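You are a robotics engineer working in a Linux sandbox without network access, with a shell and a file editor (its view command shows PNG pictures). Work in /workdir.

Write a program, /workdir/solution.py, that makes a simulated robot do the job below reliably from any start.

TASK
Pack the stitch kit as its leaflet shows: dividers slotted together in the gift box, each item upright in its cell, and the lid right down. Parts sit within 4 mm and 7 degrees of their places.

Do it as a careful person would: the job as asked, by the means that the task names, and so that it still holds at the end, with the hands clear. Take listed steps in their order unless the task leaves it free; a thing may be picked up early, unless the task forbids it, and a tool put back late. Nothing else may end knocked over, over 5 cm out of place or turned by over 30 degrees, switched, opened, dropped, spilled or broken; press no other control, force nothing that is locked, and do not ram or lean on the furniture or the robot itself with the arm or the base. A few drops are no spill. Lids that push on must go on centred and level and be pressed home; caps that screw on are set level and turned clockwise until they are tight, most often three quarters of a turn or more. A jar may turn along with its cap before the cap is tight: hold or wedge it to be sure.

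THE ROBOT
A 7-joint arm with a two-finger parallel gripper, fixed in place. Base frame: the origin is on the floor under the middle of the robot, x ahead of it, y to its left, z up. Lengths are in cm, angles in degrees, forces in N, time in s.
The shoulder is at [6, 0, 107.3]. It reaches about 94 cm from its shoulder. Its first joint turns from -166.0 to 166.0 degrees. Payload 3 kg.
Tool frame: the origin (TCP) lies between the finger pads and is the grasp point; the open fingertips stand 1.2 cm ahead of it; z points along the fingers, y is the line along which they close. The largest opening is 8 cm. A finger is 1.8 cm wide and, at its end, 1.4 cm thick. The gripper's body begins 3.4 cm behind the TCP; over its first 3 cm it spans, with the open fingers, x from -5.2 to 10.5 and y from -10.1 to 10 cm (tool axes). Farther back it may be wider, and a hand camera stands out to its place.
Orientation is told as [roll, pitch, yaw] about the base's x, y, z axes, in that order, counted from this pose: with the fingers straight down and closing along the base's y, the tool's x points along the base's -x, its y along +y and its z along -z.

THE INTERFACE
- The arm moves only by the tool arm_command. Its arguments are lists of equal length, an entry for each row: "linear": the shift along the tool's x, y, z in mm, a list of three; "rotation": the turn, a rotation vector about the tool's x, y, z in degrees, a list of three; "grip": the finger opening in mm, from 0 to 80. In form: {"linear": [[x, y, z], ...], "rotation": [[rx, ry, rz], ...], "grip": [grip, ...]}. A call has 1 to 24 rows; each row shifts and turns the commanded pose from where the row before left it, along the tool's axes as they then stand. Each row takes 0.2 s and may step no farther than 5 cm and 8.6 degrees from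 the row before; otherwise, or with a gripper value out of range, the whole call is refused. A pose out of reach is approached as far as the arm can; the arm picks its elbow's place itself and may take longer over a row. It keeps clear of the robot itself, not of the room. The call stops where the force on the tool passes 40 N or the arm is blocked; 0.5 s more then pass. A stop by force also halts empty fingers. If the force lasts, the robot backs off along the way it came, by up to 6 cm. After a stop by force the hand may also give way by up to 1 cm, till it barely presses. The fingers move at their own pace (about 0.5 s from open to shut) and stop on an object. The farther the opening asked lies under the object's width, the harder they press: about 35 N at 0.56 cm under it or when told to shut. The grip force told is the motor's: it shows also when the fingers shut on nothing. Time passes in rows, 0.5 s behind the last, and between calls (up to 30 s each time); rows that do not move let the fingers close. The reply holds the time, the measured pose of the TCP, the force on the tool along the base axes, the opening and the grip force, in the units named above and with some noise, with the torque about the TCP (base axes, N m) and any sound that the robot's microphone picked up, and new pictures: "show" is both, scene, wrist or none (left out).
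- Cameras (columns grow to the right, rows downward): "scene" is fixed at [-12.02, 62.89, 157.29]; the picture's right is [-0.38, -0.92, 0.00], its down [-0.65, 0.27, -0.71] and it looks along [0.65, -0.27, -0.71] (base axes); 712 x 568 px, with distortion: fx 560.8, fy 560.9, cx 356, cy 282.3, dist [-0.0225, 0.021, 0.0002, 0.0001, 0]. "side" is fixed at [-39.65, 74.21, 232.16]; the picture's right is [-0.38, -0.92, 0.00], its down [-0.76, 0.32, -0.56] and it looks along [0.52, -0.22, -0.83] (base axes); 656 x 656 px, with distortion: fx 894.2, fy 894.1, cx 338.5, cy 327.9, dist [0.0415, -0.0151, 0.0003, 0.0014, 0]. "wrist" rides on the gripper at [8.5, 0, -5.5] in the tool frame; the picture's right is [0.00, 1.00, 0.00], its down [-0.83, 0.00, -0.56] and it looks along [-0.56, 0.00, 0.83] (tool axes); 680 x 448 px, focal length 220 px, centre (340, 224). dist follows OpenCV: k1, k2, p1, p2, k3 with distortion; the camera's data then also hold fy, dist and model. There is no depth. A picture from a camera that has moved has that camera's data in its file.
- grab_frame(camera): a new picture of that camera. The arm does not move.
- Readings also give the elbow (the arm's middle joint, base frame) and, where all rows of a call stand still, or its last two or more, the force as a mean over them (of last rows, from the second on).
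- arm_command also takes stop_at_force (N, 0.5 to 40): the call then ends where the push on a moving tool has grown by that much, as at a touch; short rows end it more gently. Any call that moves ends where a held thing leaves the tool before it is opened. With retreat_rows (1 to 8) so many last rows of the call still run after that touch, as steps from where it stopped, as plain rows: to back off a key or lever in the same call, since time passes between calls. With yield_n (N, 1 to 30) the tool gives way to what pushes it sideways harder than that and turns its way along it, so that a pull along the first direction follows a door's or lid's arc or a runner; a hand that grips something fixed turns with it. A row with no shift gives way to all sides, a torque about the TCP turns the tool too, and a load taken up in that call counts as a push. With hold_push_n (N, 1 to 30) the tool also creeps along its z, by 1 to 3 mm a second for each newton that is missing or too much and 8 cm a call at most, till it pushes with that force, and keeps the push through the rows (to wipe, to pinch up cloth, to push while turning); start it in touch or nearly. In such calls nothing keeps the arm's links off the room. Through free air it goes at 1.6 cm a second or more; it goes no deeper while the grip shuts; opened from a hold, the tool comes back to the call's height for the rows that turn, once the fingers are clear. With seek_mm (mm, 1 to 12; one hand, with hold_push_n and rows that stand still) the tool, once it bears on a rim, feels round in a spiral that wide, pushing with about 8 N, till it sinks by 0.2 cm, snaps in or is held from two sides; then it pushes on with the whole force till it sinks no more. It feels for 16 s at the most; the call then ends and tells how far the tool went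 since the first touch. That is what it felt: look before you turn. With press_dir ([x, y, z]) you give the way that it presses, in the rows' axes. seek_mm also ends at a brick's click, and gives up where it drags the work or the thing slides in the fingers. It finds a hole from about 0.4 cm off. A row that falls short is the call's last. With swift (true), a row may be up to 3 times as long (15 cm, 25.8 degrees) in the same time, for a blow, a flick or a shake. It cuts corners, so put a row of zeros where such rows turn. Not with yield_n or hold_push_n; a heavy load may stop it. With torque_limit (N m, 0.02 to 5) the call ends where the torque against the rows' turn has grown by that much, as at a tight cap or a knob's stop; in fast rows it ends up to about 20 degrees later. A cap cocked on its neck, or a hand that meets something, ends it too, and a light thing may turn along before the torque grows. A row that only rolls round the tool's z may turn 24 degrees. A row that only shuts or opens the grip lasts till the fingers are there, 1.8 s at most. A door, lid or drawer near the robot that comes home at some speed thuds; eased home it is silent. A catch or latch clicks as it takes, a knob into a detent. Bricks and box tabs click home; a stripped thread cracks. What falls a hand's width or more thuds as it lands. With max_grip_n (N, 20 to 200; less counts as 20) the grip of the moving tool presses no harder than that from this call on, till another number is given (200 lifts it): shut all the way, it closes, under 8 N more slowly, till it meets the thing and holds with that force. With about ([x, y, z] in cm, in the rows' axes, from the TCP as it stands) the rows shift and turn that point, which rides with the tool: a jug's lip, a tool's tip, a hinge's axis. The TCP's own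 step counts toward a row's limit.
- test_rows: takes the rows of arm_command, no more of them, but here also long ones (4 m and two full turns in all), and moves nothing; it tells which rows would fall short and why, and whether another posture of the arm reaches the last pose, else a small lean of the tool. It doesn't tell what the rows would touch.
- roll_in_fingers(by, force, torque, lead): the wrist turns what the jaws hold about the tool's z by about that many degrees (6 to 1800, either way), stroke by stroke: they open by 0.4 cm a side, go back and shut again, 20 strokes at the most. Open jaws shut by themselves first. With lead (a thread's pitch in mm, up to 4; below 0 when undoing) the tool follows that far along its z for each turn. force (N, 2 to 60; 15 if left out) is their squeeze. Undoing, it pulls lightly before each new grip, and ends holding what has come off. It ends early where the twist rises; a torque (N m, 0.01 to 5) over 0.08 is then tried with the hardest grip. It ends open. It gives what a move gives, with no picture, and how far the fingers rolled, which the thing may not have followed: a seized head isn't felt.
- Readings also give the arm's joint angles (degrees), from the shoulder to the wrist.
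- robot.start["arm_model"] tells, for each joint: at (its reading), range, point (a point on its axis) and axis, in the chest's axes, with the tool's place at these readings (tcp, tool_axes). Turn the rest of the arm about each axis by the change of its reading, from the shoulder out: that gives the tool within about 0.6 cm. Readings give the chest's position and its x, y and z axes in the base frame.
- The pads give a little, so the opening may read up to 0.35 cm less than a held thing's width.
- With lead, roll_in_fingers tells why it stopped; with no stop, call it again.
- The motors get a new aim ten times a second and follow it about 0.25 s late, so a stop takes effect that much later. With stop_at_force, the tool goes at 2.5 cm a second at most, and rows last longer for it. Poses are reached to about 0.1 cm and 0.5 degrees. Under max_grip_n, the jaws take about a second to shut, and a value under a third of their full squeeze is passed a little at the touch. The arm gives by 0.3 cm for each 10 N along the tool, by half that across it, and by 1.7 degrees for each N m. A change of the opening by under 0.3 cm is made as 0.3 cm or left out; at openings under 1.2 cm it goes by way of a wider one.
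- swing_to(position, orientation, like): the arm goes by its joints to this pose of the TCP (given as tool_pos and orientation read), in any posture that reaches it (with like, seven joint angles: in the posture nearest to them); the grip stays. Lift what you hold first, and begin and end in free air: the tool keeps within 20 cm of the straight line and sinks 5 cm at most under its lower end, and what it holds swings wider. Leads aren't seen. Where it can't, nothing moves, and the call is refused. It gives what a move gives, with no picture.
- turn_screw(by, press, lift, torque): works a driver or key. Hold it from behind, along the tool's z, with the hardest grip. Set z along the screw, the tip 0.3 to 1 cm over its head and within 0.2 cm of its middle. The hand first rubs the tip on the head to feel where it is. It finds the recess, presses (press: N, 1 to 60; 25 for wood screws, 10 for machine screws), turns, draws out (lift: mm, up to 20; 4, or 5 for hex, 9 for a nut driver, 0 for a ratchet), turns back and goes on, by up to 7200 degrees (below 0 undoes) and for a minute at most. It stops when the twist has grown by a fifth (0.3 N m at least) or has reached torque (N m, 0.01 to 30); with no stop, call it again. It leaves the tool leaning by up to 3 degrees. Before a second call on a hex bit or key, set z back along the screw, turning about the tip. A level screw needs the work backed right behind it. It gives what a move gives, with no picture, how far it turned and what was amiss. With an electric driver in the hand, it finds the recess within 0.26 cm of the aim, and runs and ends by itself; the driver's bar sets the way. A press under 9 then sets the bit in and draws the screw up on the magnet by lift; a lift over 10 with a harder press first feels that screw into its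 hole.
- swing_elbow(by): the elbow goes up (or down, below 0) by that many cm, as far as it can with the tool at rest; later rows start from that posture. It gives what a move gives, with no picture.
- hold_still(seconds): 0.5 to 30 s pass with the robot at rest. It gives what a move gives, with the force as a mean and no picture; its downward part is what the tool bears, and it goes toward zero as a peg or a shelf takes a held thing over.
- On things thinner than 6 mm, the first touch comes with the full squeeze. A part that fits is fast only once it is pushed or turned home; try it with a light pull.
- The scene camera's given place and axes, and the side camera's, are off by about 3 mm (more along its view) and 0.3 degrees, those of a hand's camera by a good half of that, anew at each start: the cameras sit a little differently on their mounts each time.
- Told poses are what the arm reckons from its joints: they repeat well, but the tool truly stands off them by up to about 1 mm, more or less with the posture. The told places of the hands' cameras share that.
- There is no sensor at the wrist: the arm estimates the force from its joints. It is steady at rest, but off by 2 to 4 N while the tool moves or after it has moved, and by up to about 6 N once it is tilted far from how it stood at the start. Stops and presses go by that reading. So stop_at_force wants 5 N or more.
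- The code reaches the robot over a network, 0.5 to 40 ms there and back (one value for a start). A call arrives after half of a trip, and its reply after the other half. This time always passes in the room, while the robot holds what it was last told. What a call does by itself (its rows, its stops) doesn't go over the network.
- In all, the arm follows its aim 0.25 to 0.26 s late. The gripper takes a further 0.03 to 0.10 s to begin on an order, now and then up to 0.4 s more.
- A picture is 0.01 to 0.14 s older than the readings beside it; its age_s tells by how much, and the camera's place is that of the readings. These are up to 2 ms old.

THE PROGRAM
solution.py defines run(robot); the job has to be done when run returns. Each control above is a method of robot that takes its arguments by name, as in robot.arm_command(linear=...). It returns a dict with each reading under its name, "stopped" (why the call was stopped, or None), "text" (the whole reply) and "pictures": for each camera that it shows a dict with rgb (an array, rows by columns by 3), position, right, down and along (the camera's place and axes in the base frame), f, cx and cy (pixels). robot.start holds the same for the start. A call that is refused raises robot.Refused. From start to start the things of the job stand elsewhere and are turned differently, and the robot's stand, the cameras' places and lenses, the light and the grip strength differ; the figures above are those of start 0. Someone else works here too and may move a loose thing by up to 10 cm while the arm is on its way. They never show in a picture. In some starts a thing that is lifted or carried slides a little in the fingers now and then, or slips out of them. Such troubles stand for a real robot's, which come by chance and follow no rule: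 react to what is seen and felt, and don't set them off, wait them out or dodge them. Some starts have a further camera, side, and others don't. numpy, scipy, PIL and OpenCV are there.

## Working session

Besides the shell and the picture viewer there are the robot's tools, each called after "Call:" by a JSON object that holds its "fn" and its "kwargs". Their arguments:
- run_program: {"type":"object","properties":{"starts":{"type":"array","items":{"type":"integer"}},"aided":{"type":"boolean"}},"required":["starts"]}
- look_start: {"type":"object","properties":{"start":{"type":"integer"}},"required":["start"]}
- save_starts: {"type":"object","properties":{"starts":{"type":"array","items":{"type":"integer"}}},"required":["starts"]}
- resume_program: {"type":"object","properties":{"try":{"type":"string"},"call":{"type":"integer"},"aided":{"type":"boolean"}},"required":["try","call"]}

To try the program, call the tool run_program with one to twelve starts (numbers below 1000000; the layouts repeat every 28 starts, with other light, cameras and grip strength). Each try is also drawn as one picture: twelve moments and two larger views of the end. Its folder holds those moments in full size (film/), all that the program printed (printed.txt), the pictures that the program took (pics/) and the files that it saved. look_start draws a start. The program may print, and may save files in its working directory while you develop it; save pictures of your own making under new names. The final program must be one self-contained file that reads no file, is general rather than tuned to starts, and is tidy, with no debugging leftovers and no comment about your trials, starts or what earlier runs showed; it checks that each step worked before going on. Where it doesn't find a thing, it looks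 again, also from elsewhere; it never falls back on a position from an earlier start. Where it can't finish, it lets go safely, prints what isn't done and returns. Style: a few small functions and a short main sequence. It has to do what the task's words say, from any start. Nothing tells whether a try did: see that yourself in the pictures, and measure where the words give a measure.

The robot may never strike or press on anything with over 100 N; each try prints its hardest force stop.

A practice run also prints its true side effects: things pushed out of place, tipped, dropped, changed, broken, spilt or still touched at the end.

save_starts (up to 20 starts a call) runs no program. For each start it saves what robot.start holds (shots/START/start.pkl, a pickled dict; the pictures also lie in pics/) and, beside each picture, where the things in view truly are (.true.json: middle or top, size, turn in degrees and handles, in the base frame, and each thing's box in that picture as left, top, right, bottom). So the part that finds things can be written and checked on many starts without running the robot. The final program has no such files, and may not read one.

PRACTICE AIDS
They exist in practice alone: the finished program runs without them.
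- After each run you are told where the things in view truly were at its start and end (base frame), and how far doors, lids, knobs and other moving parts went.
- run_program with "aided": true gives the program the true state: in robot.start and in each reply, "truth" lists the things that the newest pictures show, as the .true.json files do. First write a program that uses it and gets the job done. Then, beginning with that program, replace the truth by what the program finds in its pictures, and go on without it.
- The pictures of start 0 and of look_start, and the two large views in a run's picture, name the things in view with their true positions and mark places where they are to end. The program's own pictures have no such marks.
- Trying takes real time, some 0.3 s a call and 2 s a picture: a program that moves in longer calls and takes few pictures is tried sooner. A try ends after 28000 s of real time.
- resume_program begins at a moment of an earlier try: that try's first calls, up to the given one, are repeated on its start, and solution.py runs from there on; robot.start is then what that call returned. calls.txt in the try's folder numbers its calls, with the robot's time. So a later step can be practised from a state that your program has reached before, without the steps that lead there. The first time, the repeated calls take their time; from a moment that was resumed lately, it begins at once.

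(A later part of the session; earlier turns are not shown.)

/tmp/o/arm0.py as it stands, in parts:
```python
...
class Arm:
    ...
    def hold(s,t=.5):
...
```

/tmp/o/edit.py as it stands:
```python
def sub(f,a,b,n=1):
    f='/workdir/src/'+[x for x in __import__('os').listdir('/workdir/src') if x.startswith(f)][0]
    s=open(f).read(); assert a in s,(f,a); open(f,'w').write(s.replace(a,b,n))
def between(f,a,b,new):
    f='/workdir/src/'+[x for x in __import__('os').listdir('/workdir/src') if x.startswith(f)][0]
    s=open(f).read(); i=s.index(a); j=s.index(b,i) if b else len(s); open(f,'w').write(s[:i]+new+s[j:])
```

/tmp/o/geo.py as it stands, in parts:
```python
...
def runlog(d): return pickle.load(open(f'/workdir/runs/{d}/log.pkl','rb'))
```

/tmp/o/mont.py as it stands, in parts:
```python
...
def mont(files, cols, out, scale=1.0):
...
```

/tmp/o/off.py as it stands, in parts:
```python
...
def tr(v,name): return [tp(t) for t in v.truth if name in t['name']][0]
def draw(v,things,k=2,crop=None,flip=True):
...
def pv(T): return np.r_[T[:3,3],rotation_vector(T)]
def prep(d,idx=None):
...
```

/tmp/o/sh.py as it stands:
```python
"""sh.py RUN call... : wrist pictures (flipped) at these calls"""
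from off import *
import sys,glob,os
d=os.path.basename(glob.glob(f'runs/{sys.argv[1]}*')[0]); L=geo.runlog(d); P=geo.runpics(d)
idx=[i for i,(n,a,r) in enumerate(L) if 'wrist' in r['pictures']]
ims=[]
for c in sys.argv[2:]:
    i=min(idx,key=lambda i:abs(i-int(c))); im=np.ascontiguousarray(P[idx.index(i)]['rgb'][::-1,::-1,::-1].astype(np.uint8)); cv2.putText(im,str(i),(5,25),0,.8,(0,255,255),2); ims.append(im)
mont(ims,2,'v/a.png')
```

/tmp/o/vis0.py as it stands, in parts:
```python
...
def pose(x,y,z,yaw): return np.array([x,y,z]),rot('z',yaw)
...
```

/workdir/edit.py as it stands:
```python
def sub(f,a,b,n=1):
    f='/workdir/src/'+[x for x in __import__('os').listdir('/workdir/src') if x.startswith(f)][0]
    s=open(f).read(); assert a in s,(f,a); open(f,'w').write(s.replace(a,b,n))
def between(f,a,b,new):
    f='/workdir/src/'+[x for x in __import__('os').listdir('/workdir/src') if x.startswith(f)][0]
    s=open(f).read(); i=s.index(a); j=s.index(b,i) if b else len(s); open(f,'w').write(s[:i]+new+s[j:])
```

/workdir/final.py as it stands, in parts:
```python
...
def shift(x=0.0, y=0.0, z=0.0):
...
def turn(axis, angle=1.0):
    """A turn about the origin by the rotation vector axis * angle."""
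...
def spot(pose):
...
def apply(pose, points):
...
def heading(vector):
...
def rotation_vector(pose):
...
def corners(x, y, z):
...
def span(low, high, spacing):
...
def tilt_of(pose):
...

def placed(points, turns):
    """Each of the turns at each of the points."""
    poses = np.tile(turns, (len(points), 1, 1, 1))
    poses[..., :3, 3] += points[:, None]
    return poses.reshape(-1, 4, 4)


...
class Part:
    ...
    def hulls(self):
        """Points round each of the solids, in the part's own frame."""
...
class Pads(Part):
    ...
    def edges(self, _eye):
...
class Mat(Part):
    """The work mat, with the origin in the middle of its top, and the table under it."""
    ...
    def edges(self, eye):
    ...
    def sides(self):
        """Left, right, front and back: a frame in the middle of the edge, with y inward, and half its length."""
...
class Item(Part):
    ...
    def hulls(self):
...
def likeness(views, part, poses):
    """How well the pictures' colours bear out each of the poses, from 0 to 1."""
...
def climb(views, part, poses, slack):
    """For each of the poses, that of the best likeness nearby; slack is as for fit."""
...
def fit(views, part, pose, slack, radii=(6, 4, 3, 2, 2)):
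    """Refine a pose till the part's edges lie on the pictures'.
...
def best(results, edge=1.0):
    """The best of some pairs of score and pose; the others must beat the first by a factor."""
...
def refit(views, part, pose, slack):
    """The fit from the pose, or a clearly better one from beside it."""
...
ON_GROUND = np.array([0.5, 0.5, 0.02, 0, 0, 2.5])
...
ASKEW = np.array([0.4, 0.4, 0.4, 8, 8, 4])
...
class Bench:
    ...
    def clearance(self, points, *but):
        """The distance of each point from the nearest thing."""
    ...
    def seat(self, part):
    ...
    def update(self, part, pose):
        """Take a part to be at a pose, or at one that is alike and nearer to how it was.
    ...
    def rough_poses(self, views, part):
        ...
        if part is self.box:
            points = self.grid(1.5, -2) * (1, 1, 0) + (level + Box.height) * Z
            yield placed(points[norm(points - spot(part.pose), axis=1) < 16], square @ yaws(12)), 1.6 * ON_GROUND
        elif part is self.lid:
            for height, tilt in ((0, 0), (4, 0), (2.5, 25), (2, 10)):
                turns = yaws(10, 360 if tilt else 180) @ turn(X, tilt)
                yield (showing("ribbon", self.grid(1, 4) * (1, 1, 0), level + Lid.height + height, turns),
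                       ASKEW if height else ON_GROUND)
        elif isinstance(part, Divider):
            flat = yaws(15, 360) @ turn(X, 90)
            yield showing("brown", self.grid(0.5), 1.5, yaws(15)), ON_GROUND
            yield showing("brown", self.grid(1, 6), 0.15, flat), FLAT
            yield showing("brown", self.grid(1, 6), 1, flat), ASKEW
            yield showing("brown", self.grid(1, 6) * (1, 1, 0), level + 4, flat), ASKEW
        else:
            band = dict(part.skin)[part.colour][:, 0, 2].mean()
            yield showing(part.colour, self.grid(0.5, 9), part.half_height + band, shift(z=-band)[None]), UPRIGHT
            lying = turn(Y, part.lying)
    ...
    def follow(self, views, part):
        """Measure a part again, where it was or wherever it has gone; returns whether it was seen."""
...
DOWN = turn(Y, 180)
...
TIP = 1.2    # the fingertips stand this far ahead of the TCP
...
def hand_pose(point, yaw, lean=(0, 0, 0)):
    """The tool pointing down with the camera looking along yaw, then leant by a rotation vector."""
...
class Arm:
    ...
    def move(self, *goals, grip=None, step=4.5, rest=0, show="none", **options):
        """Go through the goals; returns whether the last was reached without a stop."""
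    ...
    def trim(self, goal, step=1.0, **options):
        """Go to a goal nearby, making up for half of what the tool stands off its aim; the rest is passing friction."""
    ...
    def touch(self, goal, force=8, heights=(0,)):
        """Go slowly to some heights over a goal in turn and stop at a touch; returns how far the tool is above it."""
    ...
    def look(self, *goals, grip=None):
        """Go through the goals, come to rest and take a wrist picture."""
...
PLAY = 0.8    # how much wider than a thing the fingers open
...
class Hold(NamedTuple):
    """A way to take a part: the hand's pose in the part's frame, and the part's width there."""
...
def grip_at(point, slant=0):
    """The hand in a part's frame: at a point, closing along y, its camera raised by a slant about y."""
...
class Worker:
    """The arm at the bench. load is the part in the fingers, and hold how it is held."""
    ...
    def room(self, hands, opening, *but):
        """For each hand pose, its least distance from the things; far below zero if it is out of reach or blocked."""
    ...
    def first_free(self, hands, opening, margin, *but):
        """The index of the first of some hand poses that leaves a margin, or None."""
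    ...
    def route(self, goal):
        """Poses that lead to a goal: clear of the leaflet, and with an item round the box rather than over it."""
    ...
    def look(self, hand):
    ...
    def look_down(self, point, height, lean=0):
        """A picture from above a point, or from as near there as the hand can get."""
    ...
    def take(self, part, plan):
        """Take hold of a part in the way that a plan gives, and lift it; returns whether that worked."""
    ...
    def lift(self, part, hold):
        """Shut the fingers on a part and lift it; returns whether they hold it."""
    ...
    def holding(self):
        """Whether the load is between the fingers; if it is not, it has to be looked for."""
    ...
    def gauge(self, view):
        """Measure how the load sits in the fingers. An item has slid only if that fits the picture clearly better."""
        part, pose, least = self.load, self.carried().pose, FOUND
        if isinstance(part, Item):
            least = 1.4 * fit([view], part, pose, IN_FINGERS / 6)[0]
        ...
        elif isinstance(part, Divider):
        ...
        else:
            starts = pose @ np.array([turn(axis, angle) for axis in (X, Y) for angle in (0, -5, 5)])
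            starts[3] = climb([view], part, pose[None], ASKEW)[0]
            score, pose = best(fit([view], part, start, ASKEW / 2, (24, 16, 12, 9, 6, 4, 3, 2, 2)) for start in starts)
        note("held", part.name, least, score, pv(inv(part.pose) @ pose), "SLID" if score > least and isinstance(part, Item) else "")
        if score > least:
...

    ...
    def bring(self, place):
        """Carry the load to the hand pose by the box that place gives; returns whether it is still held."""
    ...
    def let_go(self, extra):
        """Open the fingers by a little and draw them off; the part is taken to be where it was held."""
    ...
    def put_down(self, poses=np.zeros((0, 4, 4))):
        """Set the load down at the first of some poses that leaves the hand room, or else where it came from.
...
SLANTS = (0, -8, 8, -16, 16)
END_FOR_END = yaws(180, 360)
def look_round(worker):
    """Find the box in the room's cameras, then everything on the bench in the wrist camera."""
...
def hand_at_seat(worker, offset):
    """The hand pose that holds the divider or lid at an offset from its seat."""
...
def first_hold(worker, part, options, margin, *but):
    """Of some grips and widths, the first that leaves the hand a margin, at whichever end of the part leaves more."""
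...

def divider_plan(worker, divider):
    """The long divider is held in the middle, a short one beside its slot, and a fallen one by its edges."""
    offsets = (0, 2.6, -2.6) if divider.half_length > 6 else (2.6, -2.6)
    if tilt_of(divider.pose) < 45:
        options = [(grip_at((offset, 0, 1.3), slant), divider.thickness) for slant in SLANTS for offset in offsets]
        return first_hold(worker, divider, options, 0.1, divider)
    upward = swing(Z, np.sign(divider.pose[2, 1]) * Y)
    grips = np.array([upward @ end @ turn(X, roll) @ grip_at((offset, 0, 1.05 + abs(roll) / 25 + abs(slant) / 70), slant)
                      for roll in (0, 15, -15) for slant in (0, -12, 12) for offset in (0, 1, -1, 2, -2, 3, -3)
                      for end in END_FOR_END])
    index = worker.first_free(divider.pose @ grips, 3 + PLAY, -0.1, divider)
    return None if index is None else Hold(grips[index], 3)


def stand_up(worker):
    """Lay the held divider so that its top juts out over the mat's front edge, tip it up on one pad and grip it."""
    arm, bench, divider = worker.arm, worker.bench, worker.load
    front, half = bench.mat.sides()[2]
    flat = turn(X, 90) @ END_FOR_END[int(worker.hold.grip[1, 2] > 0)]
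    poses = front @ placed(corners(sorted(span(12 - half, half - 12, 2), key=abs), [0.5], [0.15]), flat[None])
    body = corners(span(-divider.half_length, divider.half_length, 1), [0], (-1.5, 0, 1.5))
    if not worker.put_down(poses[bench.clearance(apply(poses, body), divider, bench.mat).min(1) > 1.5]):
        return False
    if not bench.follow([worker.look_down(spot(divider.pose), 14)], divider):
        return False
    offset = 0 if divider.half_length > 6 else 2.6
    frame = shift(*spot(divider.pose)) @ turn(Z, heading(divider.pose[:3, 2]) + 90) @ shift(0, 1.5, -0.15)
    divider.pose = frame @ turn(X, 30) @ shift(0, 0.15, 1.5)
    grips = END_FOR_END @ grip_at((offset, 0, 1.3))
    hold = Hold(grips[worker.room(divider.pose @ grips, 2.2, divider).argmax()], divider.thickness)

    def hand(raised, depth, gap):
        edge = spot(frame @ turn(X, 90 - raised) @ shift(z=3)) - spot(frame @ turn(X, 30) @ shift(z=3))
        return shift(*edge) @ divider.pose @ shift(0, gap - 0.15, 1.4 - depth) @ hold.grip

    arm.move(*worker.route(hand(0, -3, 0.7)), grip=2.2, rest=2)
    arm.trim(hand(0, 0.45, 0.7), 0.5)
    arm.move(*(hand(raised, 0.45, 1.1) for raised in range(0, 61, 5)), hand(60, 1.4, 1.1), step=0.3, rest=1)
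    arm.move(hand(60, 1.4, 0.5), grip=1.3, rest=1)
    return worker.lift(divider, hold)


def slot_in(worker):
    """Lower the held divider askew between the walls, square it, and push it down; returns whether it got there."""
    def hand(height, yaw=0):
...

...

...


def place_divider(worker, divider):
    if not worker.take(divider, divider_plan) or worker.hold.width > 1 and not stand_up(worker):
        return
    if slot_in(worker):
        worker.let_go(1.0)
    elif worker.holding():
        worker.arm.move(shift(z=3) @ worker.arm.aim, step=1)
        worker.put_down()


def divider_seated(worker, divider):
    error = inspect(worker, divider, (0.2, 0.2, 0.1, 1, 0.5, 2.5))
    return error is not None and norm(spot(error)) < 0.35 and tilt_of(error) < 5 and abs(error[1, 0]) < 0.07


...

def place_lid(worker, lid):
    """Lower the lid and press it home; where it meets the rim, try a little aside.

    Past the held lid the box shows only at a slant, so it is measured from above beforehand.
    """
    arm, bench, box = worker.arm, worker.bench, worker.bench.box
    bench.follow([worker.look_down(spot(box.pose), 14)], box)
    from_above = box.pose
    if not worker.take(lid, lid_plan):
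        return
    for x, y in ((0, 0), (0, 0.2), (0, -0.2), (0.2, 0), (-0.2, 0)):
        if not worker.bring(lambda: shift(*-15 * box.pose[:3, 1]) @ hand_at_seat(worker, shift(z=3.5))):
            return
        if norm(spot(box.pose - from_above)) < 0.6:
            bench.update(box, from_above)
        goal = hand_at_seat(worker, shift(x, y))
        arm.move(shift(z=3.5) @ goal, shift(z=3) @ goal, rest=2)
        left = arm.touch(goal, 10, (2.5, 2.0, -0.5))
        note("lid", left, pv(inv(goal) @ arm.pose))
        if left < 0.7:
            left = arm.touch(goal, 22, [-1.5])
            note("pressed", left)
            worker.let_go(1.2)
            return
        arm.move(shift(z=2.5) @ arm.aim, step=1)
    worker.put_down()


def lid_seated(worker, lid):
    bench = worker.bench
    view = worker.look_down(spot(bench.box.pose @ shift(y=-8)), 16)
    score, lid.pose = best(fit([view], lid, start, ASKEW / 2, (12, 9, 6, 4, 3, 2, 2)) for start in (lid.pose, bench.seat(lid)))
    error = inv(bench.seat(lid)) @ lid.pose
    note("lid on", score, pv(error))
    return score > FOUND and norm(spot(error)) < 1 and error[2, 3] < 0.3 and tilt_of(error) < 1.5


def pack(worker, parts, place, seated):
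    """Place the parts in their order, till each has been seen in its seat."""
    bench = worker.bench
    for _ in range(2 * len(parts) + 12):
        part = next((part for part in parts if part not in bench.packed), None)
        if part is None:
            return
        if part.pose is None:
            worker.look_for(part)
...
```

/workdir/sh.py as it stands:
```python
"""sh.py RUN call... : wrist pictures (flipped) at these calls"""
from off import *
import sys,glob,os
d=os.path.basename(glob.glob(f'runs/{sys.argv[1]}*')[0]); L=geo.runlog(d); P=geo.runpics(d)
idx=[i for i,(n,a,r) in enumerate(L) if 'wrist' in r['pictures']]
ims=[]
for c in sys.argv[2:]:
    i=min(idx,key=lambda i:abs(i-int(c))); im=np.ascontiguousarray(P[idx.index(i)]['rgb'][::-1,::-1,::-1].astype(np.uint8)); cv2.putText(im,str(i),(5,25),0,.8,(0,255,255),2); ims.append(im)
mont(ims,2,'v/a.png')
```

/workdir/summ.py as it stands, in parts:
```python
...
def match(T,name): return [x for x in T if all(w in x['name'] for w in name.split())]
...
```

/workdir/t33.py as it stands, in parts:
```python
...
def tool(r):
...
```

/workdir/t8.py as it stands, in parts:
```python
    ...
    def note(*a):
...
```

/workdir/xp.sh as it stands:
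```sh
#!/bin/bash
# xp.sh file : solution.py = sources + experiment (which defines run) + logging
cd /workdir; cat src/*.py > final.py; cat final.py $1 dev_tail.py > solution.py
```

View /workdir/v/a.png

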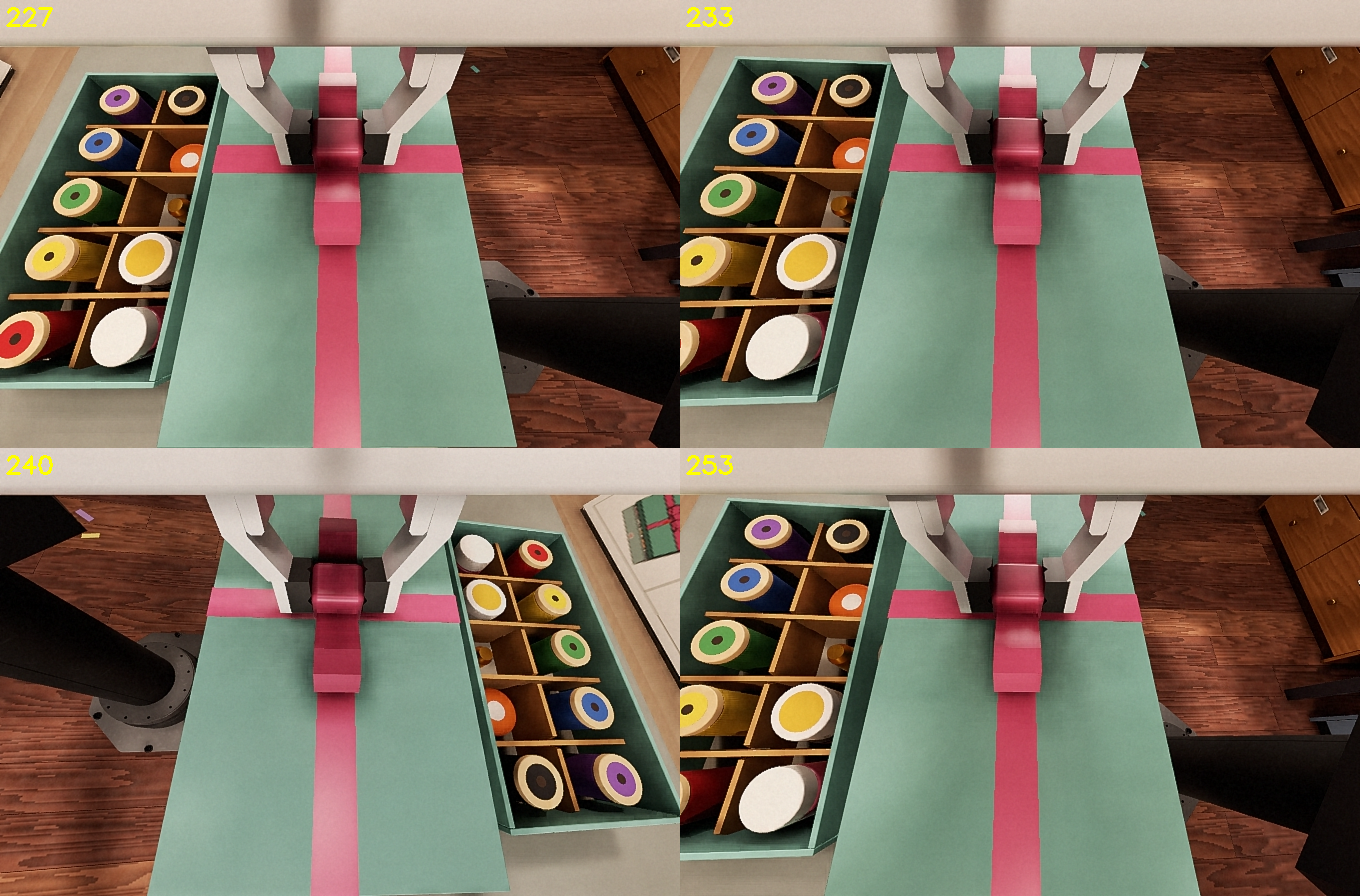

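```bash
cd /workdir && export OMP_NUM_THREADS=1 OPENBLAS_NUM_THREADS=1; cat > t35.py <<'E'
from off import *
import sys
V,T,views,b=prep('022_start2')
lid=b.lid; grip=grip_at((0,0,1.63),16)
ims=[]
for i in (227,233,240,253,272):
    v=V[i]; pose=v.tool@inv(grip)
    print(i,'nominal',fit([v],lid,pose,ASKEW*0,(2,))[0], likeness([v],lid,pose[None]))
    for radii in ((24,16,12,9,6,4,3,2,2),(12,9,6,4,3,2,2),(6,4,3,2,2)):
        for sl in (ASKEW/2,np.array([.3,.1,.3,1,4,.5]),np.array([.3,.03,.3,.2,4,.2])):
            s,p=fit([v],lid,pose,sl,radii); print('  ',radii[0],round(s,2),pv(inv(pose)@p))
    ims.append(draw(v,[(lid,pose)],1))
mont(ims[:4],2,'v/a.png')
E
python t35.py
```

```text
227 nominal 0.5072611764331016 [0.87]
   24 0.54 [-0.31  0.15  0.4   2.15 -1.47  1.07]
   24 0.54 [-0.3   0.15  0.39  2.03 -1.42  1.01]
   24 0.68 [-0.04  0.01 -0.03  0.07 -0.03  0.05]
   12 0.67 [-0.05  0.01 -0.02  0.18 -0.11  0.1 ]
   12 0.67 [-0.05  0.01 -0.02  0.17 -0.1   0.09]
   12 0.67 [-0.05  0.01 -0.02  0.16 -0.11  0.09]
   6 0.67 [-0.05  0.01 -0.02  0.18 -0.11  0.09]
   6 0.67 [-0.05  0.01 -0.02  0.17 -0.1   0.09]
   6 0.67 [-0.05  0.01 -0.02  0.16 -0.11  0.09]
233 nominal 0.27858952811636467 [0.87]
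   24 0.68 [-0.07  0.03 -0.03  1.55  2.16 -0.05]
   24 0.68 [-0.07  0.03 -0.04  1.53  2.16 -0.06]
   24 0.63 [-0.04  0.04 -0.07  1.01  2.28 -0.12]
   12 0.68 [-0.07  0.03 -0.03  1.55  2.16 -0.05]
   12 0.68 [-0.07  0.03 -0.04  1.53  2.16 -0.06]
   12 0.63 [-0.04  0.04 -0.07  1.01  2.28 -0.12]
   6 0.68 [-0.07  0.03 -0.03  1.55  2.16 -0.05]
   6 0.68 [-0.07  0.03 -0.04  1.53  2.16 -0.06]
   6 0.62 [-0.04  0.04 -0.07  1.01  2.28 -0.12]
240 nominal 0.10530127910154918 [0.87]
   24 0.61 [-0.19 -0.06  0.32  1.64 -1.07 -0.76]
   24 0.61 [-0.19 -0.05  0.32  1.59 -1.05 -0.74]
   24 0.56 [-0.1   0.02  0.4  -0.04 -0.42 -0.27]
   12 0.61 [-0.19 -0.05  0.31  1.68 -1.05 -0.75]
   12 0.61 [-0.19 -0.05  0.32  1.59 -1.05 -0.74]
   12 0.56 [-0.1   0.02  0.39 -0.02 -0.41 -0.27]
   6 0.69 [-0.04  0.04  0.09  2.64 -0.26 -0.16]
   6 0.69 [-0.04  0.04  0.09  2.61 -0.26 -0.16]
   6 0.55 [-0.1   0.02  0.39  0.01 -0.42 -0.26]
253 nominal 0.2582926607279511 [0.87]
   24 0.68 [-0.05  0.03  0.07  1.74  1.39  0.01]
   24 0.68 [-0.04  0.03  0.07  1.71  1.4   0.  ]
   24 0.6 [-0.01  0.03  0.02  1.1   1.52 -0.08]
   12 0.68 [-0.05  0.03  0.07  1.74  1.39  0.01]
   12 0.68 [-0.04  0.03  0.07  1.71  1.4   0.  ]
   12 0.6 [-0.01  0.03  0.02  1.1   1.52 -0.08]
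   6 0.68 [-0.05  0.03  0.07  1.74  1.39  0.01]
   6 0.68 [-0.04  0.03  0.07  1.71  1.4   0.  ]
   6 0.6 [-0.01  0.03  0.02  1.1   1.52 -0.08]
272 nominal 0.3772227273240534 [0.87]
   24 0.61 [ 0.11  0.02  0.08  0.23 -0.32  0.15]
   24 0.68 [ 0.12  0.    0.06  0.05 -0.22  0.05]
   24 0.68 [ 0.12  0.    0.06  0.03 -0.21  0.04]
   12 0.68 [ 0.12  0.    0.06  0.04 -0.21  0.04]
   12 0.68 [ 0.12  0.    0.06  0.04 -0.21  0.04]
   12 0.68 [ 0.12  0.    0.06  0.03 -0.21  0.04]
   6 0.68 [ 0.12  0.    0.06  0.04 -0.21  0.04]
   6 0.68 [ 0.12  0.    0.06  0.04 -0.21  0.04]
   6 0.68 [ 0.12  0.    0.06  0.03 -0.21  0.04]
```

View /workdir/v/a.png

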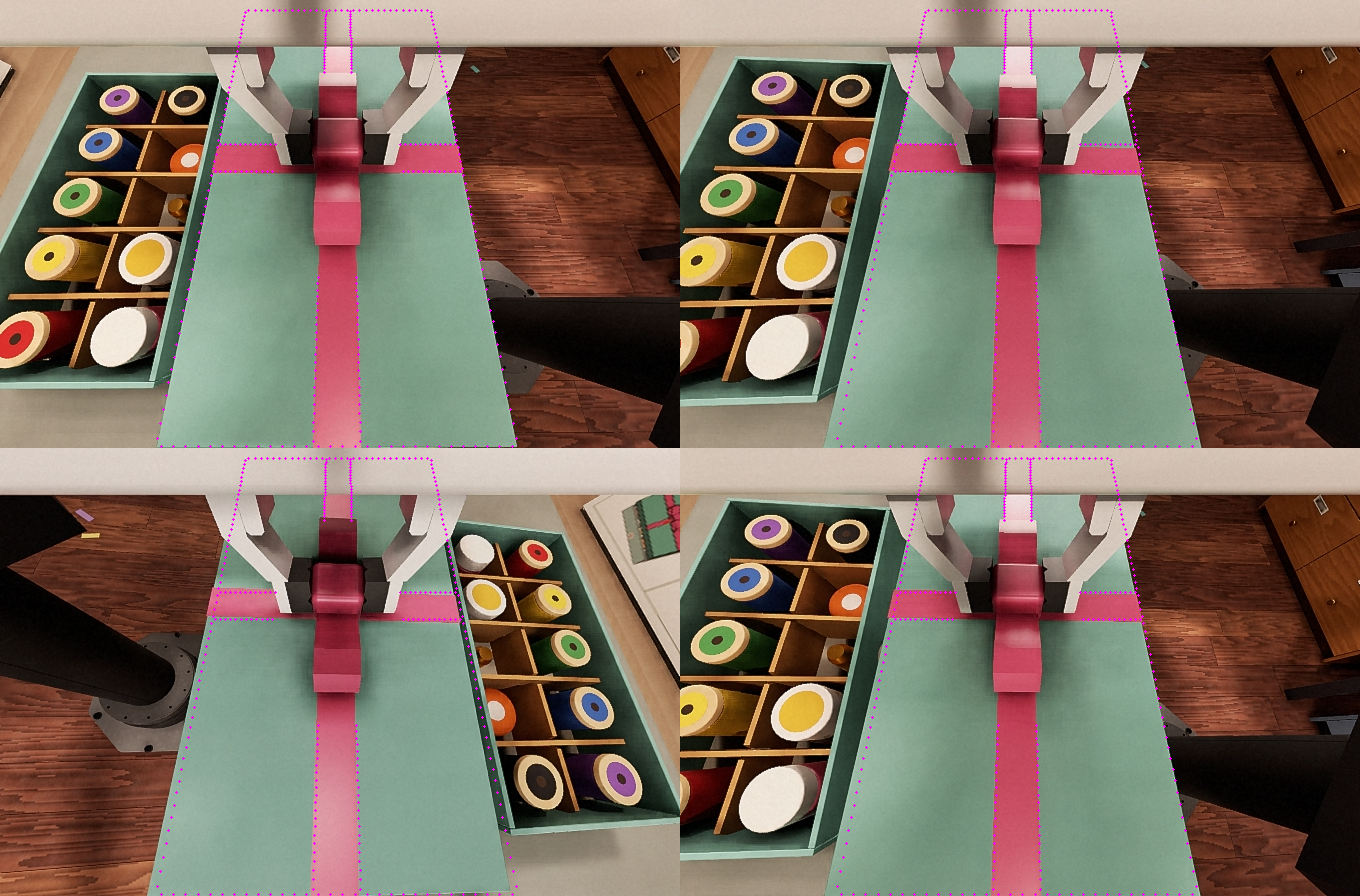

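```bash
cd /workdir && export OMP_NUM_THREADS=1 OPENBLAS_NUM_THREADS=1; cat > t36.py <<'E'
from off import *
import sys,glob,os,re
def nums(s): return [float(x) for x in re.findall(r'-?\d+\.\d*',s)]
def tool(r):
    p=shift(*r['tool_pos']); p[:3,:3]=Rotation.from_euler("xyz",r["orientation"],degrees=True).as_matrix()@DOWN[:3,:3]; return p
R=(24,16,12,9,6,4,3,2,2)
for d in sorted(sum([[os.path.basename(x) for x in glob.glob(f'runs/{a}*')] for a in sys.argv[1:]],[])):
    N=[(int(m[1]),m[2]) for m in (re.match(r'\[(\d+)\] +(.*)',n) for n in open(f'runs/{d}/notes.txt')) if m]
    if not any(t.startswith('take lid') for i,t in N): continue
    V,T,views,b=prep(d); L=geo.runlog(d); lid=b.lid; box=b.box
    first=[i for i,t in N if t.startswith('lid plan')][0]
    v=V[max(k for k in V if k<=first)]; tb=tr(v,'box')@shift(z=2.3)
    s,bp=refit([v],box,tb,ON_GROUND)
    print(d,'box fit vs truth',pv(inv(tb)@bp))
    for i,t in N:
        if t.startswith('take lid'): x=nums(t); grip=shift(*x[1:4])@turn(x[4:7])@DOWN; wide=abs(x[2])>1
        if t.startswith('held lid'):
            v=V[i]; pose=v.tool@inv(grip)
            s,p=best(fit([v],lid,pose@turn(ax,a),ASKEW/2,R[k:]) for ax,a in ((X,0),(X,3),(X,-3),(Y,4),(Y,-4)) for k in (4,0)); grip=inv(p)@v.tool
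        if re.match(r'lid -?\d',t):
            p=tool(L[i][2])@inv(grip); e=inv(bp@lid.seat)@p
            if e[0,0]<0: e=e@turn(Z,180)
            low=e@shift(z=-1.9)
            print('    ','wide' if wide else 'knot',i,'left',nums(t)[0],'score %.2f'%s,'skirt xy',spot(low)[:2],'z %.2f'%e[2,3],'rot',rotation_vector(e))
E
python t36.py 020 021 022
```

```text
020_start10 box fit vs truth [ 0.03  0.03  0.03  0.   -0.   -0.2 ]
     wide 248 left -0.09 score 0.76 skirt xy [0.04 0.06] z -0.09 rot [ 0.32 -0.58  0.04]
020_start11 box fit vs truth [ 0.    0.07  0.01  0.   -0.    0.34]
     wide 251 left 1.27 score 0.77 skirt xy [-0.9  -5.68] z 1.31 rot [-0.02  0.04 -3.45]
     wide 257 left 1.37 score 0.78 skirt xy [-0.81 -5.38] z 1.44 rot [-0.12 -0.03 -4.  ]
     wide 263 left -0.2 score 0.78 skirt xy [-0.76 -5.77] z -0.15 rot [ 0.2  -0.25 -3.69]
020_start14 box fit vs truth [ 0.05  0.07  0.01  0.   -0.    0.27]
     wide 239 left 1.3 score 0.77 skirt xy [-0.05 -0.03] z 1.32 rot [-0.06  0.   -0.1 ]
     wide 245 left 1.32 score 0.79 skirt xy [-0.    0.24] z 1.34 rot [-0.28  0.16 -0.17]
     wide 251 left -0.09 score 0.79 skirt xy [ 0.04 -0.11] z -0.10 rot [ 0.32 -0.22  0.13]
020_start15 box fit vs truth [-0.02 -0.01 -0.01 -0.    0.    0.42]
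     knot 236 left 0.04 score 0.49 skirt xy [0.08 0.04] z 0.02 rot [ 0.16 -0.19  0.32]
020_start9 box fit vs truth [ 0.03  0.02  0.07  0.   -0.    0.26]
     knot 238 left -0.01 score 0.72 skirt xy [0.05 0.06] z 0.02 rot [ 0.02 -0.07 -0.02]
021_start13 box fit vs truth [ 0.01  0.08  0.05  0.   -0.    0.49]
     wide 247 left 1.38 score 0.72 skirt xy [ 0.08 -0.01] z 1.42 rot [-0.1  -0.13  0.26]
021_start17 box fit vs truth [ 0.03 -0.04  0.03 -0.   -0.    0.49]
     knot 272 left 0.27 score 0.54 skirt xy [ 0.05 -0.1 ] z 0.15 rot [-0.16 -0.12 -0.27]
021_start21 box fit vs truth [ 0.07  0.02 -0.03  0.   -0.   -0.13]
     knot 227 left 0.11 score 0.56 skirt xy [-0.08  0.15] z 0.10 rot [ 0.47 -0.24  0.04]
021_start22 box fit vs truth [-0.04 -0.01  0.04  0.   -0.   -0.23]
     knot 222 left 0.25 score 0.50 skirt xy [0.03 0.04] z 0.27 rot [ 0.2  -0.49 -0.41]
021_start23 box fit vs truth [ 0.01 -0.02  0.04 -0.   -0.    0.27]
     wide 231 left -0.07 score 0.78 skirt xy [0. 0.] z -0.06 rot [ 0.38 -0.38 -0.3 ]
021_start24 box fit vs truth [-0.09 -0.02  0.05 -0.   -0.   -0.42]
     knot 223 left 0.15 score 0.62 skirt xy [-0.26  0.15] z 0.16 rot [ 0.95 -0.08  0.02]
021_start25 box fit vs truth [ 0.04  0.02  0.05 -0.   -0.   -0.23]
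     knot 234 left 0.03 score 0.64 skirt xy [-0.01  0.03] z 0.05 rot [ 0.21 -0.   -0.18]
022_start0 box fit vs truth [-0.07 -0.01  0.01  0.   -0.   -0.17]
     wide 232 left 1.28 score 0.75 skirt xy [0.04 0.01] z 1.29 rot [-0.06  0.08  0.18]
     wide 238 left 0.04 score 0.80 skirt xy [ 0.09 -0.27] z 0.04 rot [-0.16 -0.13 -0.17]
022_start1 box fit vs truth [ 0.03 -0.03  0.07 -0.   -0.    0.17]
     knot 228 left 0.14 score 0.62 skirt xy [0.16 0.08] z 0.17 rot [0.93 0.09 0.18]
022_start2 box fit vs truth [ 0.02  0.05  0.03  0.   -0.    0.18]
     knot 231 left 1.22 score 0.68 skirt xy [ 0.3  -0.19] z 0.78 rot [-1.86  1.99 -0.9 ]
     knot 238 left 2.54 score 0.68 skirt xy [-0.43  0.36] z 1.66 rot [ 4.87 -2.21 -1.41]
     knot 245 left 1.79 score 0.69 skirt xy [ 0.15 -0.12] z 1.54 rot [1.3  0.76 0.64]
     knot 251 left 1.38 score 0.68 skirt xy [ 0.32 -0.28] z 0.94 rot [-2.22  2.1  -0.98]
     knot 258 left 2.71 score 0.68 skirt xy [-0.17  0.72] z 1.83 rot [ 3.91 -1.8  -0.9 ]
     knot 276 left 0.02 score 0.68 skirt xy [-0.03 -0.23] z 0.04 rot [ 0.14 -0.22 -1.07]
022_start3 box fit vs truth [ 0.08 -0.04 -0.02 -0.    0.    0.18]
     knot 231 left 0.03 score 0.57 skirt xy [-0.05  0.04] z 0.01 rot [-0.03 -0.04  0.13]
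022_start4 box fit vs truth [ 0.08 -0.03 -0.02 -0.   -0.   -0.21]
     wide 265 left 0.74 score 0.77 skirt xy [0.02 0.03] z 0.73 rot [0.02 0.12 0.14]
     wide 271 left 0.88 score 0.78 skirt xy [-0.03  0.19] z 0.89 rot [-0.06  0.05  0.15]
     wide 277 left -0.1 score 0.76 skirt xy [ 0.02 -0.1 ] z -0.10 rot [ 0.02  0.   -0.05]
022_start5 box fit vs truth [-0.05  0.07  0.05  0.   -0.    0.56]
     knot 255 left 0.22 score 0.64 skirt xy [ 0.15 -0.13] z 0.00 rot [-0.46  0.94 -0.69]
022_start6 box fit vs truth [ 0.01  0.04  0.03  0.   -0.   -0.23]
     wide 260 left 1.44 score 0.76 skirt xy [-0.08  0.07] z 1.46 rot [-0.07  0.28  0.01]
     wide 266 left 1.39 score 0.77 skirt xy [-0.09  0.15] z 1.42 rot [-0.46 -0.06 -0.14]
     wide 272 left -0.08 score 0.75 skirt xy [ 0.01 -0.23] z -0.08 rot [ 0.16 -0.13 -0.06]
```

```bash
cd /workdir && for r in 020_start10 020_start14 021_start13 021_start23 022_start0 022_start4 022_start6; do echo == $r; awk '/take lid/{f=1} f' runs/$r/notes.txt | grep -v -e then -e STOP -e closed| cut -c1-120 | head -8; done; python sh.py 022_start6 255 261
```

```text
== 020_start10
[240] take lid -0.02 [  0.     2.66   1.15   0.    23.49 178.46] [ 81.62  22.78  77.97  66.39 159.74  21.03]
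[244] held lid 0.27 0.76 [-0.2  -0.07  0.02 -2.2   1.82 -0.89] 
[244] follow gift box 0.46 [-0.05  0.03 -0.   -0.   -0.   -0.04]
[248] lid -0.09 [ 0.   -0.07  0.07  0.32  0.57  0.1 ]
[249] pressed -0.11
[252] lid on 0.84 [ 0.21  0.25 -0.04 -0.38 -0.02 -0.19]
== 020_start14
[231] take lid 0.04 [  0.     2.66   1.15   0.    23.49 178.46] [ 85.13  19.31  77.98  66.38 159.74  21.03]
[235] held lid 0.27 0.77 [-0.25 -0.07  0.01 -2.49  1.98 -1.09] 
[235] follow gift box 0.44 [-0.08 -0.03  0.03  0.    0.   -0.12]
[239] lid 1.30 [-0.01  0.3  -1.27 -0.08 -0.01  0.09]
[241] held lid 0.27 0.79 [-0.02 -0.    0.02 -0.33  1.17 -0.38] 
[241] follow gift box 0.50 [ 0.03  0.08  0.03  0.    0.   -0.38]
[245] lid 1.32 [ 0.08  0.22 -1.3  -0.28 -0.2   0.12]
[247] held lid 0.27 0.79 [ 0.01 -0.    0.05 -1.11  0.08  0.1 ] 
== 021_start13
[239] take lid -0.11 [  0.     2.66   1.15   0.    23.49 178.46] [ 84.82  18.92  78.    66.37 159.75  21.03]
[243] held lid 0.27 0.70 [-0.39 -0.09 -0.04 -3.82  1.5  -0.88] 
[243] follow gift box 0.42 [-0.04  0.04  0.02  0.    0.    0.01]
[247] lid 1.38 [ 0.09  0.26 -1.36 -0.1   0.18 -0.23]
[249] LOST lid
[255] follow gift box 0.28 [-0.09 -0.04 -0.01  0.   -0.   -0.33]
[261] follow gift box 0.27 [-0.01  0.03 -0.02  0.    0.    0.17]
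[261] found lid 0.28 [ 0.04 -6.76 -0.26] 26.01
== 021_start23
[223] take lid 0.02 [  0.     2.66   1.15   0.    23.49 178.46] [ 81.54  22.85  78.01  66.3  159.78  21.04]
[227] held lid 0.27 0.78 [-0.24 -0.08 -0.02 -2.25  1.99 -1.1 ] 
[227] follow gift box 0.41 [-0.    0.02  0.02  0.    0.   -0.13]
[231] lid -0.07 [ 0.   -0.02  0.07  0.35  0.31  0.39]
[232] pressed -0.09
[235] lid on 0.82 [ 0.19  0.34 -0.03 -0.65 -0.08 -0.28]
== 022_start0
[225] take lid 0.02 [  0.     2.66   1.15 -14.98   7.95  -1.05] [  85.14   26.33   77.99 -154.59   66.15  -19.37]
[228] held lid 0.27 0.75 [ 0.31 -0.09 -0.18  0.11  0.06 -0.03] 
[228] follow gift box 0.69 [ 0.04  0.04  0.01  0.    0.   -0.07]
[232] lid 1.28 [ 0.22 -0.36 -1.22 -0.03 -0.11 -0.16]
[234] held lid 0.27 0.80 [-0.12  0.04  0.17 -0.65 -1.07  0.36] 
[234] follow gift box 0.71 [ 0.09 -0.01  0.    0.    0.    0.23]
[238] lid 0.04 [ 0.08  0.05 -0.04 -0.17  0.18  0.1 ]
[239] pressed 0.01
== 022_start4
[257] take lid -0.11 [  0.     2.66   1.15   0.    23.49 178.46] [ 85.1   12.16  77.94  66.32 159.77  21.03]
[261] held lid 0.27 0.77 [-0.23 -0.09 -0.   -3.39  2.46 -1.53] 
[261] follow gift box 0.42 [-0.06 -0.02 -0.01 -0.   -0.   -0.09]
[265] lid 0.74 [ 0.05  0.12 -0.72  0.04 -0.1  -0.16]
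[267] held lid 0.27 0.78 [-0.09 -0.01  0.01 -2.18  3.17 -0.14] 
[267] follow gift box 0.59 [-0.02  0.03 -0.01 -0.   -0.   -0.02]
[271] lid 0.88 [ 0.05  0.15 -0.87 -0.05 -0.02 -0.16]
[273] held lid 0.27 0.76 [ 0.06 -0.01  0.44 -4.78  0.09  0.6 ] 
== 022_start6
[252] take lid -0.30 [  0.     2.66   1.15   0.    23.49 178.46] [ 78.09  33.43  77.98  66.16 159.85  21.04]
[256] held lid 0.27 0.76 [-0.21 -0.16 -0.16 -6.86  0.76 -0.43] 
[256] follow gift box 0.37 [-0.07 -0.07  0.01  0.    0.   -0.12]
[260] lid 1.44 [-0.04  0.12 -1.44 -0.06 -0.29 -0.05]
[262] held lid 0.27 0.77 [-0.   -0.01 -0.02 -0.69 -0.15  0.24] 
[262] follow gift box 0.67 [-0.02 -0.05  0.03  0.    0.   -0.21]
[266] lid 1.39 [-0.07  0.19 -1.38 -0.46  0.04  0.14]
[268] held lid 0.27 0.75 [-0.   -0.   -0.01 -0.18  0.22 -0.03] 
```

View /workdir/v/a.png

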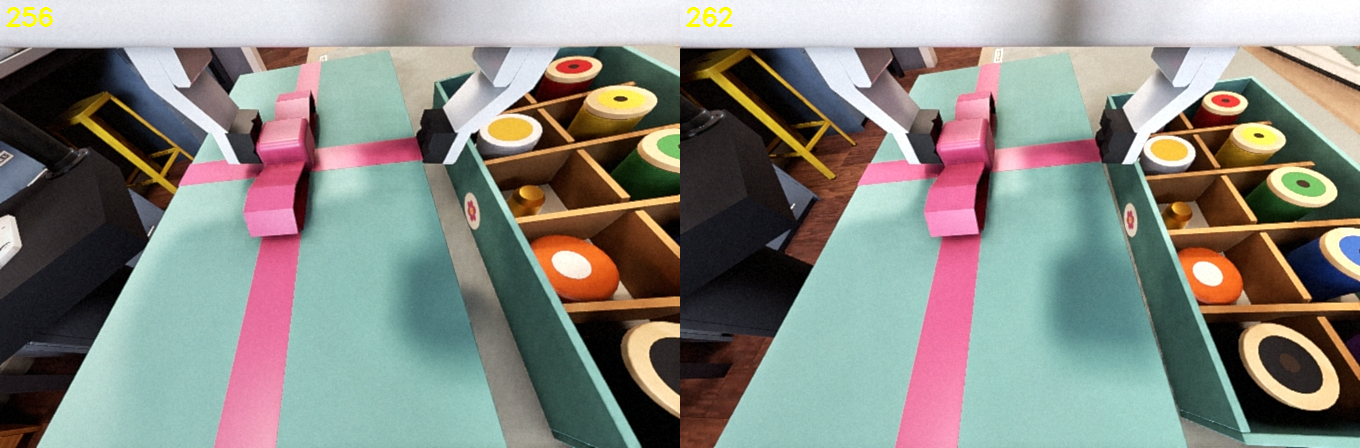

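```bash
cd /workdir && cp -r src old/src_022 && cat > /tmp/e.py <<'E'
import sys; sys.path.insert(0,'/workdir')
from edit import *
sub('60','''            starts = pose @ np.array([turn(axis, angle) for axis in (X, Y) for angle in (0, -5, 5)])
            starts[3] = climb([view], part, pose[None], ASKEW)[0]
            score, pose = best(fit([view], part, start, ASKEW / 2, (24, 16, 12, 9, 6, 4, 3, 2, 2)) for start in starts)
''','''            starts = pose @ np.array([turn(axis, angle) for axis in (X, Y) for angle in (0, -4, 4)])
            starts[3] = climb([view], part, pose[None], ASKEW)[0]
            score, pose = best(fit([view], part, start, ASKEW / 2, (*wide, 6, 4, 3, 2, 2))
                               for start in starts for wide in ((), (24, 16, 12, 9)))
''')
sub('60','''        elif isinstance(part, Divider):
            score, pose = fit(''','''        elif isinstance(part, Divider):
            score, pose = fit(''')
sub('10','''def placed(''','''def levelling(pose):
    """The roll about its own x axis that brings a pose's y axis level and its z axis up."""
    return turn(X, heading((pose[2, 2], -pose[2, 1])))


def placed(''')
between('70','def divider_plan','def slot_in','''def divider_plan(worker, divider):
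    """The long divider is held in the middle, a short one beside its slot, and a fallen one by its edges."""
    offsets = (0, 2.6, -2.6) if divider.half_length > 6 else (2.6, -2.6)
    options = [(grip_at((offset, 0, 1.3), slant), divider.thickness) for slant in SLANTS for offset in offsets]
    if tilt_of(divider.pose) < 45 and (hold := first_hold(worker, divider, options, 0.1, divider)):
        return hold
    level = levelling(divider.pose)
    _, half_width, half_height = apply(inv(level), divider.hulls()[0]).max(0)
    grips = np.array([level @ end @ grip_at((offset, 0, TIP - half_height + abs(slant) / 70), slant)
                      for slant in (0, -12, 12, -24, 24) for offset in (0, 1, -1, 2, -2, 3, -3, 4, -4)
                      for end in END_FOR_END])
    index = worker.first_free(shift(z=0.3) @ divider.pose @ grips, 2 * half_width + PLAY, 0.1, divider)
    note("pinch", index, half_width)
    return None if index is None else Hold(grips[index], 2 * half_width)


def stand_up(worker):
    """Let the held divider slope from the mat's edge down to the table, and push its foot in till it stands."""
    arm, bench, divider = worker.arm, worker.bench, worker.load
    flat = inv(levelling(worker.taken_from))
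    flat = END_FOR_END[int(flat[1, 2] < 0)] @ flat
    flat = shift(0, -0.6, -apply(flat, divider.hulls()[0])[:, 2].min()) @ flat
    places = np.array([side @ shift(x) for side, half in bench.mat.sides()[::2]
                       for x in sorted(span(divider.half_length - half, half - divider.half_length, 2), key=abs)])
    body = corners(span(-divider.half_length, divider.half_length, 1), (-4, -2, 0, 1.5), [1])
    pushing = hand_pose((0, -1.2, TIP - Mat.thickness), 90)
    free = (bench.clearance(apply(places, body), divider, bench.mat).min(1) > 1.5)
    places = places[free & (worker.room(places @ pushing, 6, divider, bench.mat) > 0.3)]
    if not worker.put_down(places @ flat):
        return
    place = places[norm(spot(places) - spot(divider.pose), axis=1).argmin()]
    start = place @ shift(y=-2.2) @ pushing
    arm.move(*worker.route(shift(z=1.5) @ start), grip=6, rest=2)
    note("over", arm.look().eye)
    short = arm.touch(start, 6, [-0.2])
    raised = shift(z=short + 0.15)
    arm.trim(raised @ start)
    arm.move(raised @ place @ shift(y=0.4) @ pushing, step=0.2, stop_at_force=7)
    note("pushed", short, pv(inv(place) @ arm.pose), arm.reply["ft_force"])
    arm.move(raised @ start, shift(z=4) @ start, step=0.5)
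    divider.pose = place @ shift(0, -0.15, 1.5 - Mat.thickness)


''')
between('70','def place_divider','def divider_seated','''def place_divider(worker, divider):
    if not worker.take(divider, divider_plan):
        return
    if worker.hold.width > divider.thickness:
        stand_up(worker)
    elif slot_in(worker):
        worker.let_go(1.0)
    elif worker.holding():
        worker.arm.move(shift(z=3) @ worker.arm.aim, step=1)
        worker.put_down()


''')
between('70','def place_lid','def lid_seated','''def place_lid(worker, lid):
    """Hook one long wall of the lid over the rim, draw it up to the box, level the lid and press it home.

    Past the held lid the box shows only at a slant, so it is measured from above beforehand.
    """
    def hand(y, z, roll=0):
        return hand_at_seat(worker, shift(x, y, z) @ turn(X, roll))

    arm, bench, box = worker.arm, worker.bench, worker.bench.box
    bench.follow([worker.look_down(spot(box.pose), 14)], box)
    from_above, x = box.pose, 0
    if not worker.take(lid, lid_plan):
        return
    for x in (0, 0.2, -0.2):
        if not worker.bring(lambda: shift(*-15 * box.pose[:3, 1]) @ hand(0, 3.5)):
            return
        if x == 0 and norm(spot(box.pose - from_above)) < 0.6:
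            bench.update(box, from_above)
        arm.move(hand(-0.3, 3.5), hand(-0.5, 3, 5), rest=2)
        left = arm.touch(hand(-0.5, 1.5, 5), 10, (1, 0))
        note("hooked", left, arm.reply["ft_force"])
        if left < 0.25:
            arm.move(hand(0.05, 1.5, 5), hand(0.15, 1, 0), step=0.2, stop_at_force=10)
            left = arm.touch(hand(0.15, 0), 10, [-0.5])
            note("lid", left, pv(inv(hand(0.15, 0)) @ arm.pose))
            if left < 0.6:
                left = arm.touch(hand(0.15, 0), 22, [-1.5])
                note("pressed", left)
                worker.let_go(1.2)
                return
        arm.move(shift(z=2.5) @ arm.aim, step=1)
    worker.put_down()


''')
sub('70','''        part = next((part for part in parts if part not in bench.packed), None)
        if part is None:
            return
''','''        left = [part for part in parts if part not in bench.packed]
        if not left:
            return
        part = min((part for part in left if part.name == left[0].name),
                   key=lambda part: 0 if part.pose is None else norm(spot(part.pose - bench.box.pose)))
''')
sub('70','''"""Place the parts in their order, till each has been seen in its seat."""''','''"""Place the parts in their order, of like ones the nearest first, till each has been seen in its seat."""''')
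E
python /tmp/e.py && cat x_lid.py && cat > x_drop.py <<'E'

import os,random
class Dropper:
    """practice only: opens the fingers somewhere along a carry"""
    def __init__(s,robot): s._r=robot; s.start=robot.start; s.Refused=robot.Refused; s.left=None
    def __getattr__(s,n): return getattr(s._r,n)
    def arm_command(s,**k):
        n=len(k['grip'])
        if s.left is not None and k['grip'][0]==0:
            if s.left<n:
                j=s.left; s.left=None; m=min(n,j+2)
                k=dict(linear=k['linear'][:m]+[[0,0,0]]*2,rotation=k['rotation'][:m]+[[0,0,0]]*2,grip=[0]*j+[s.wide]*(m-j+2),show='none')
                s._r.arm_command(**k)
                r=dict(s._r.arm_command(linear=[[0,0,0]]*3,rotation=[[0,0,0]]*3,grip=[0]*3,show='wrist')); r['stopped']='dropped'; note('DROPPED',j); return r
            s.left-=n
        return s._r.arm_command(**k)
def run(robot):
    robot=Dropper(robot); worker = Worker(robot); bench = worker.bench; arm = worker.arm
    look_round(worker)
    rnd=random.Random(int(100*bench.box.pose[0,3])+SEED); done=[]; lift=worker.lift
    def lift2(part,hold):
        ok=lift(part,hold)
        if ok and part not in done and bench.dividers.index(part) in WHICH or ok and -1 in WHICH and not done and part is not bench.dividers[0]:
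            done.append(part); robot.left=rnd.randrange(*ROWS); robot.wide=14
        return ok
    worker.lift=lift2
    try: pack(worker, bench.dividers, place_divider, divider_seated); print("dividers ok")
    except Unfinished as t: print(t)
SEED=0; WHICH=(-1,); ROWS=(0,4)
E
./xp.sh x_drop.py; python -c "import solution"
```

```text
def run(robot):
    worker = Worker(robot); bench = worker.bench
    bench.parts = [bench.lid]
    look_round(worker)
    try: pack(worker, [bench.lid], place_lid, lid_seated); print("lid ok")
    except Unfinished as t: print(t)
```

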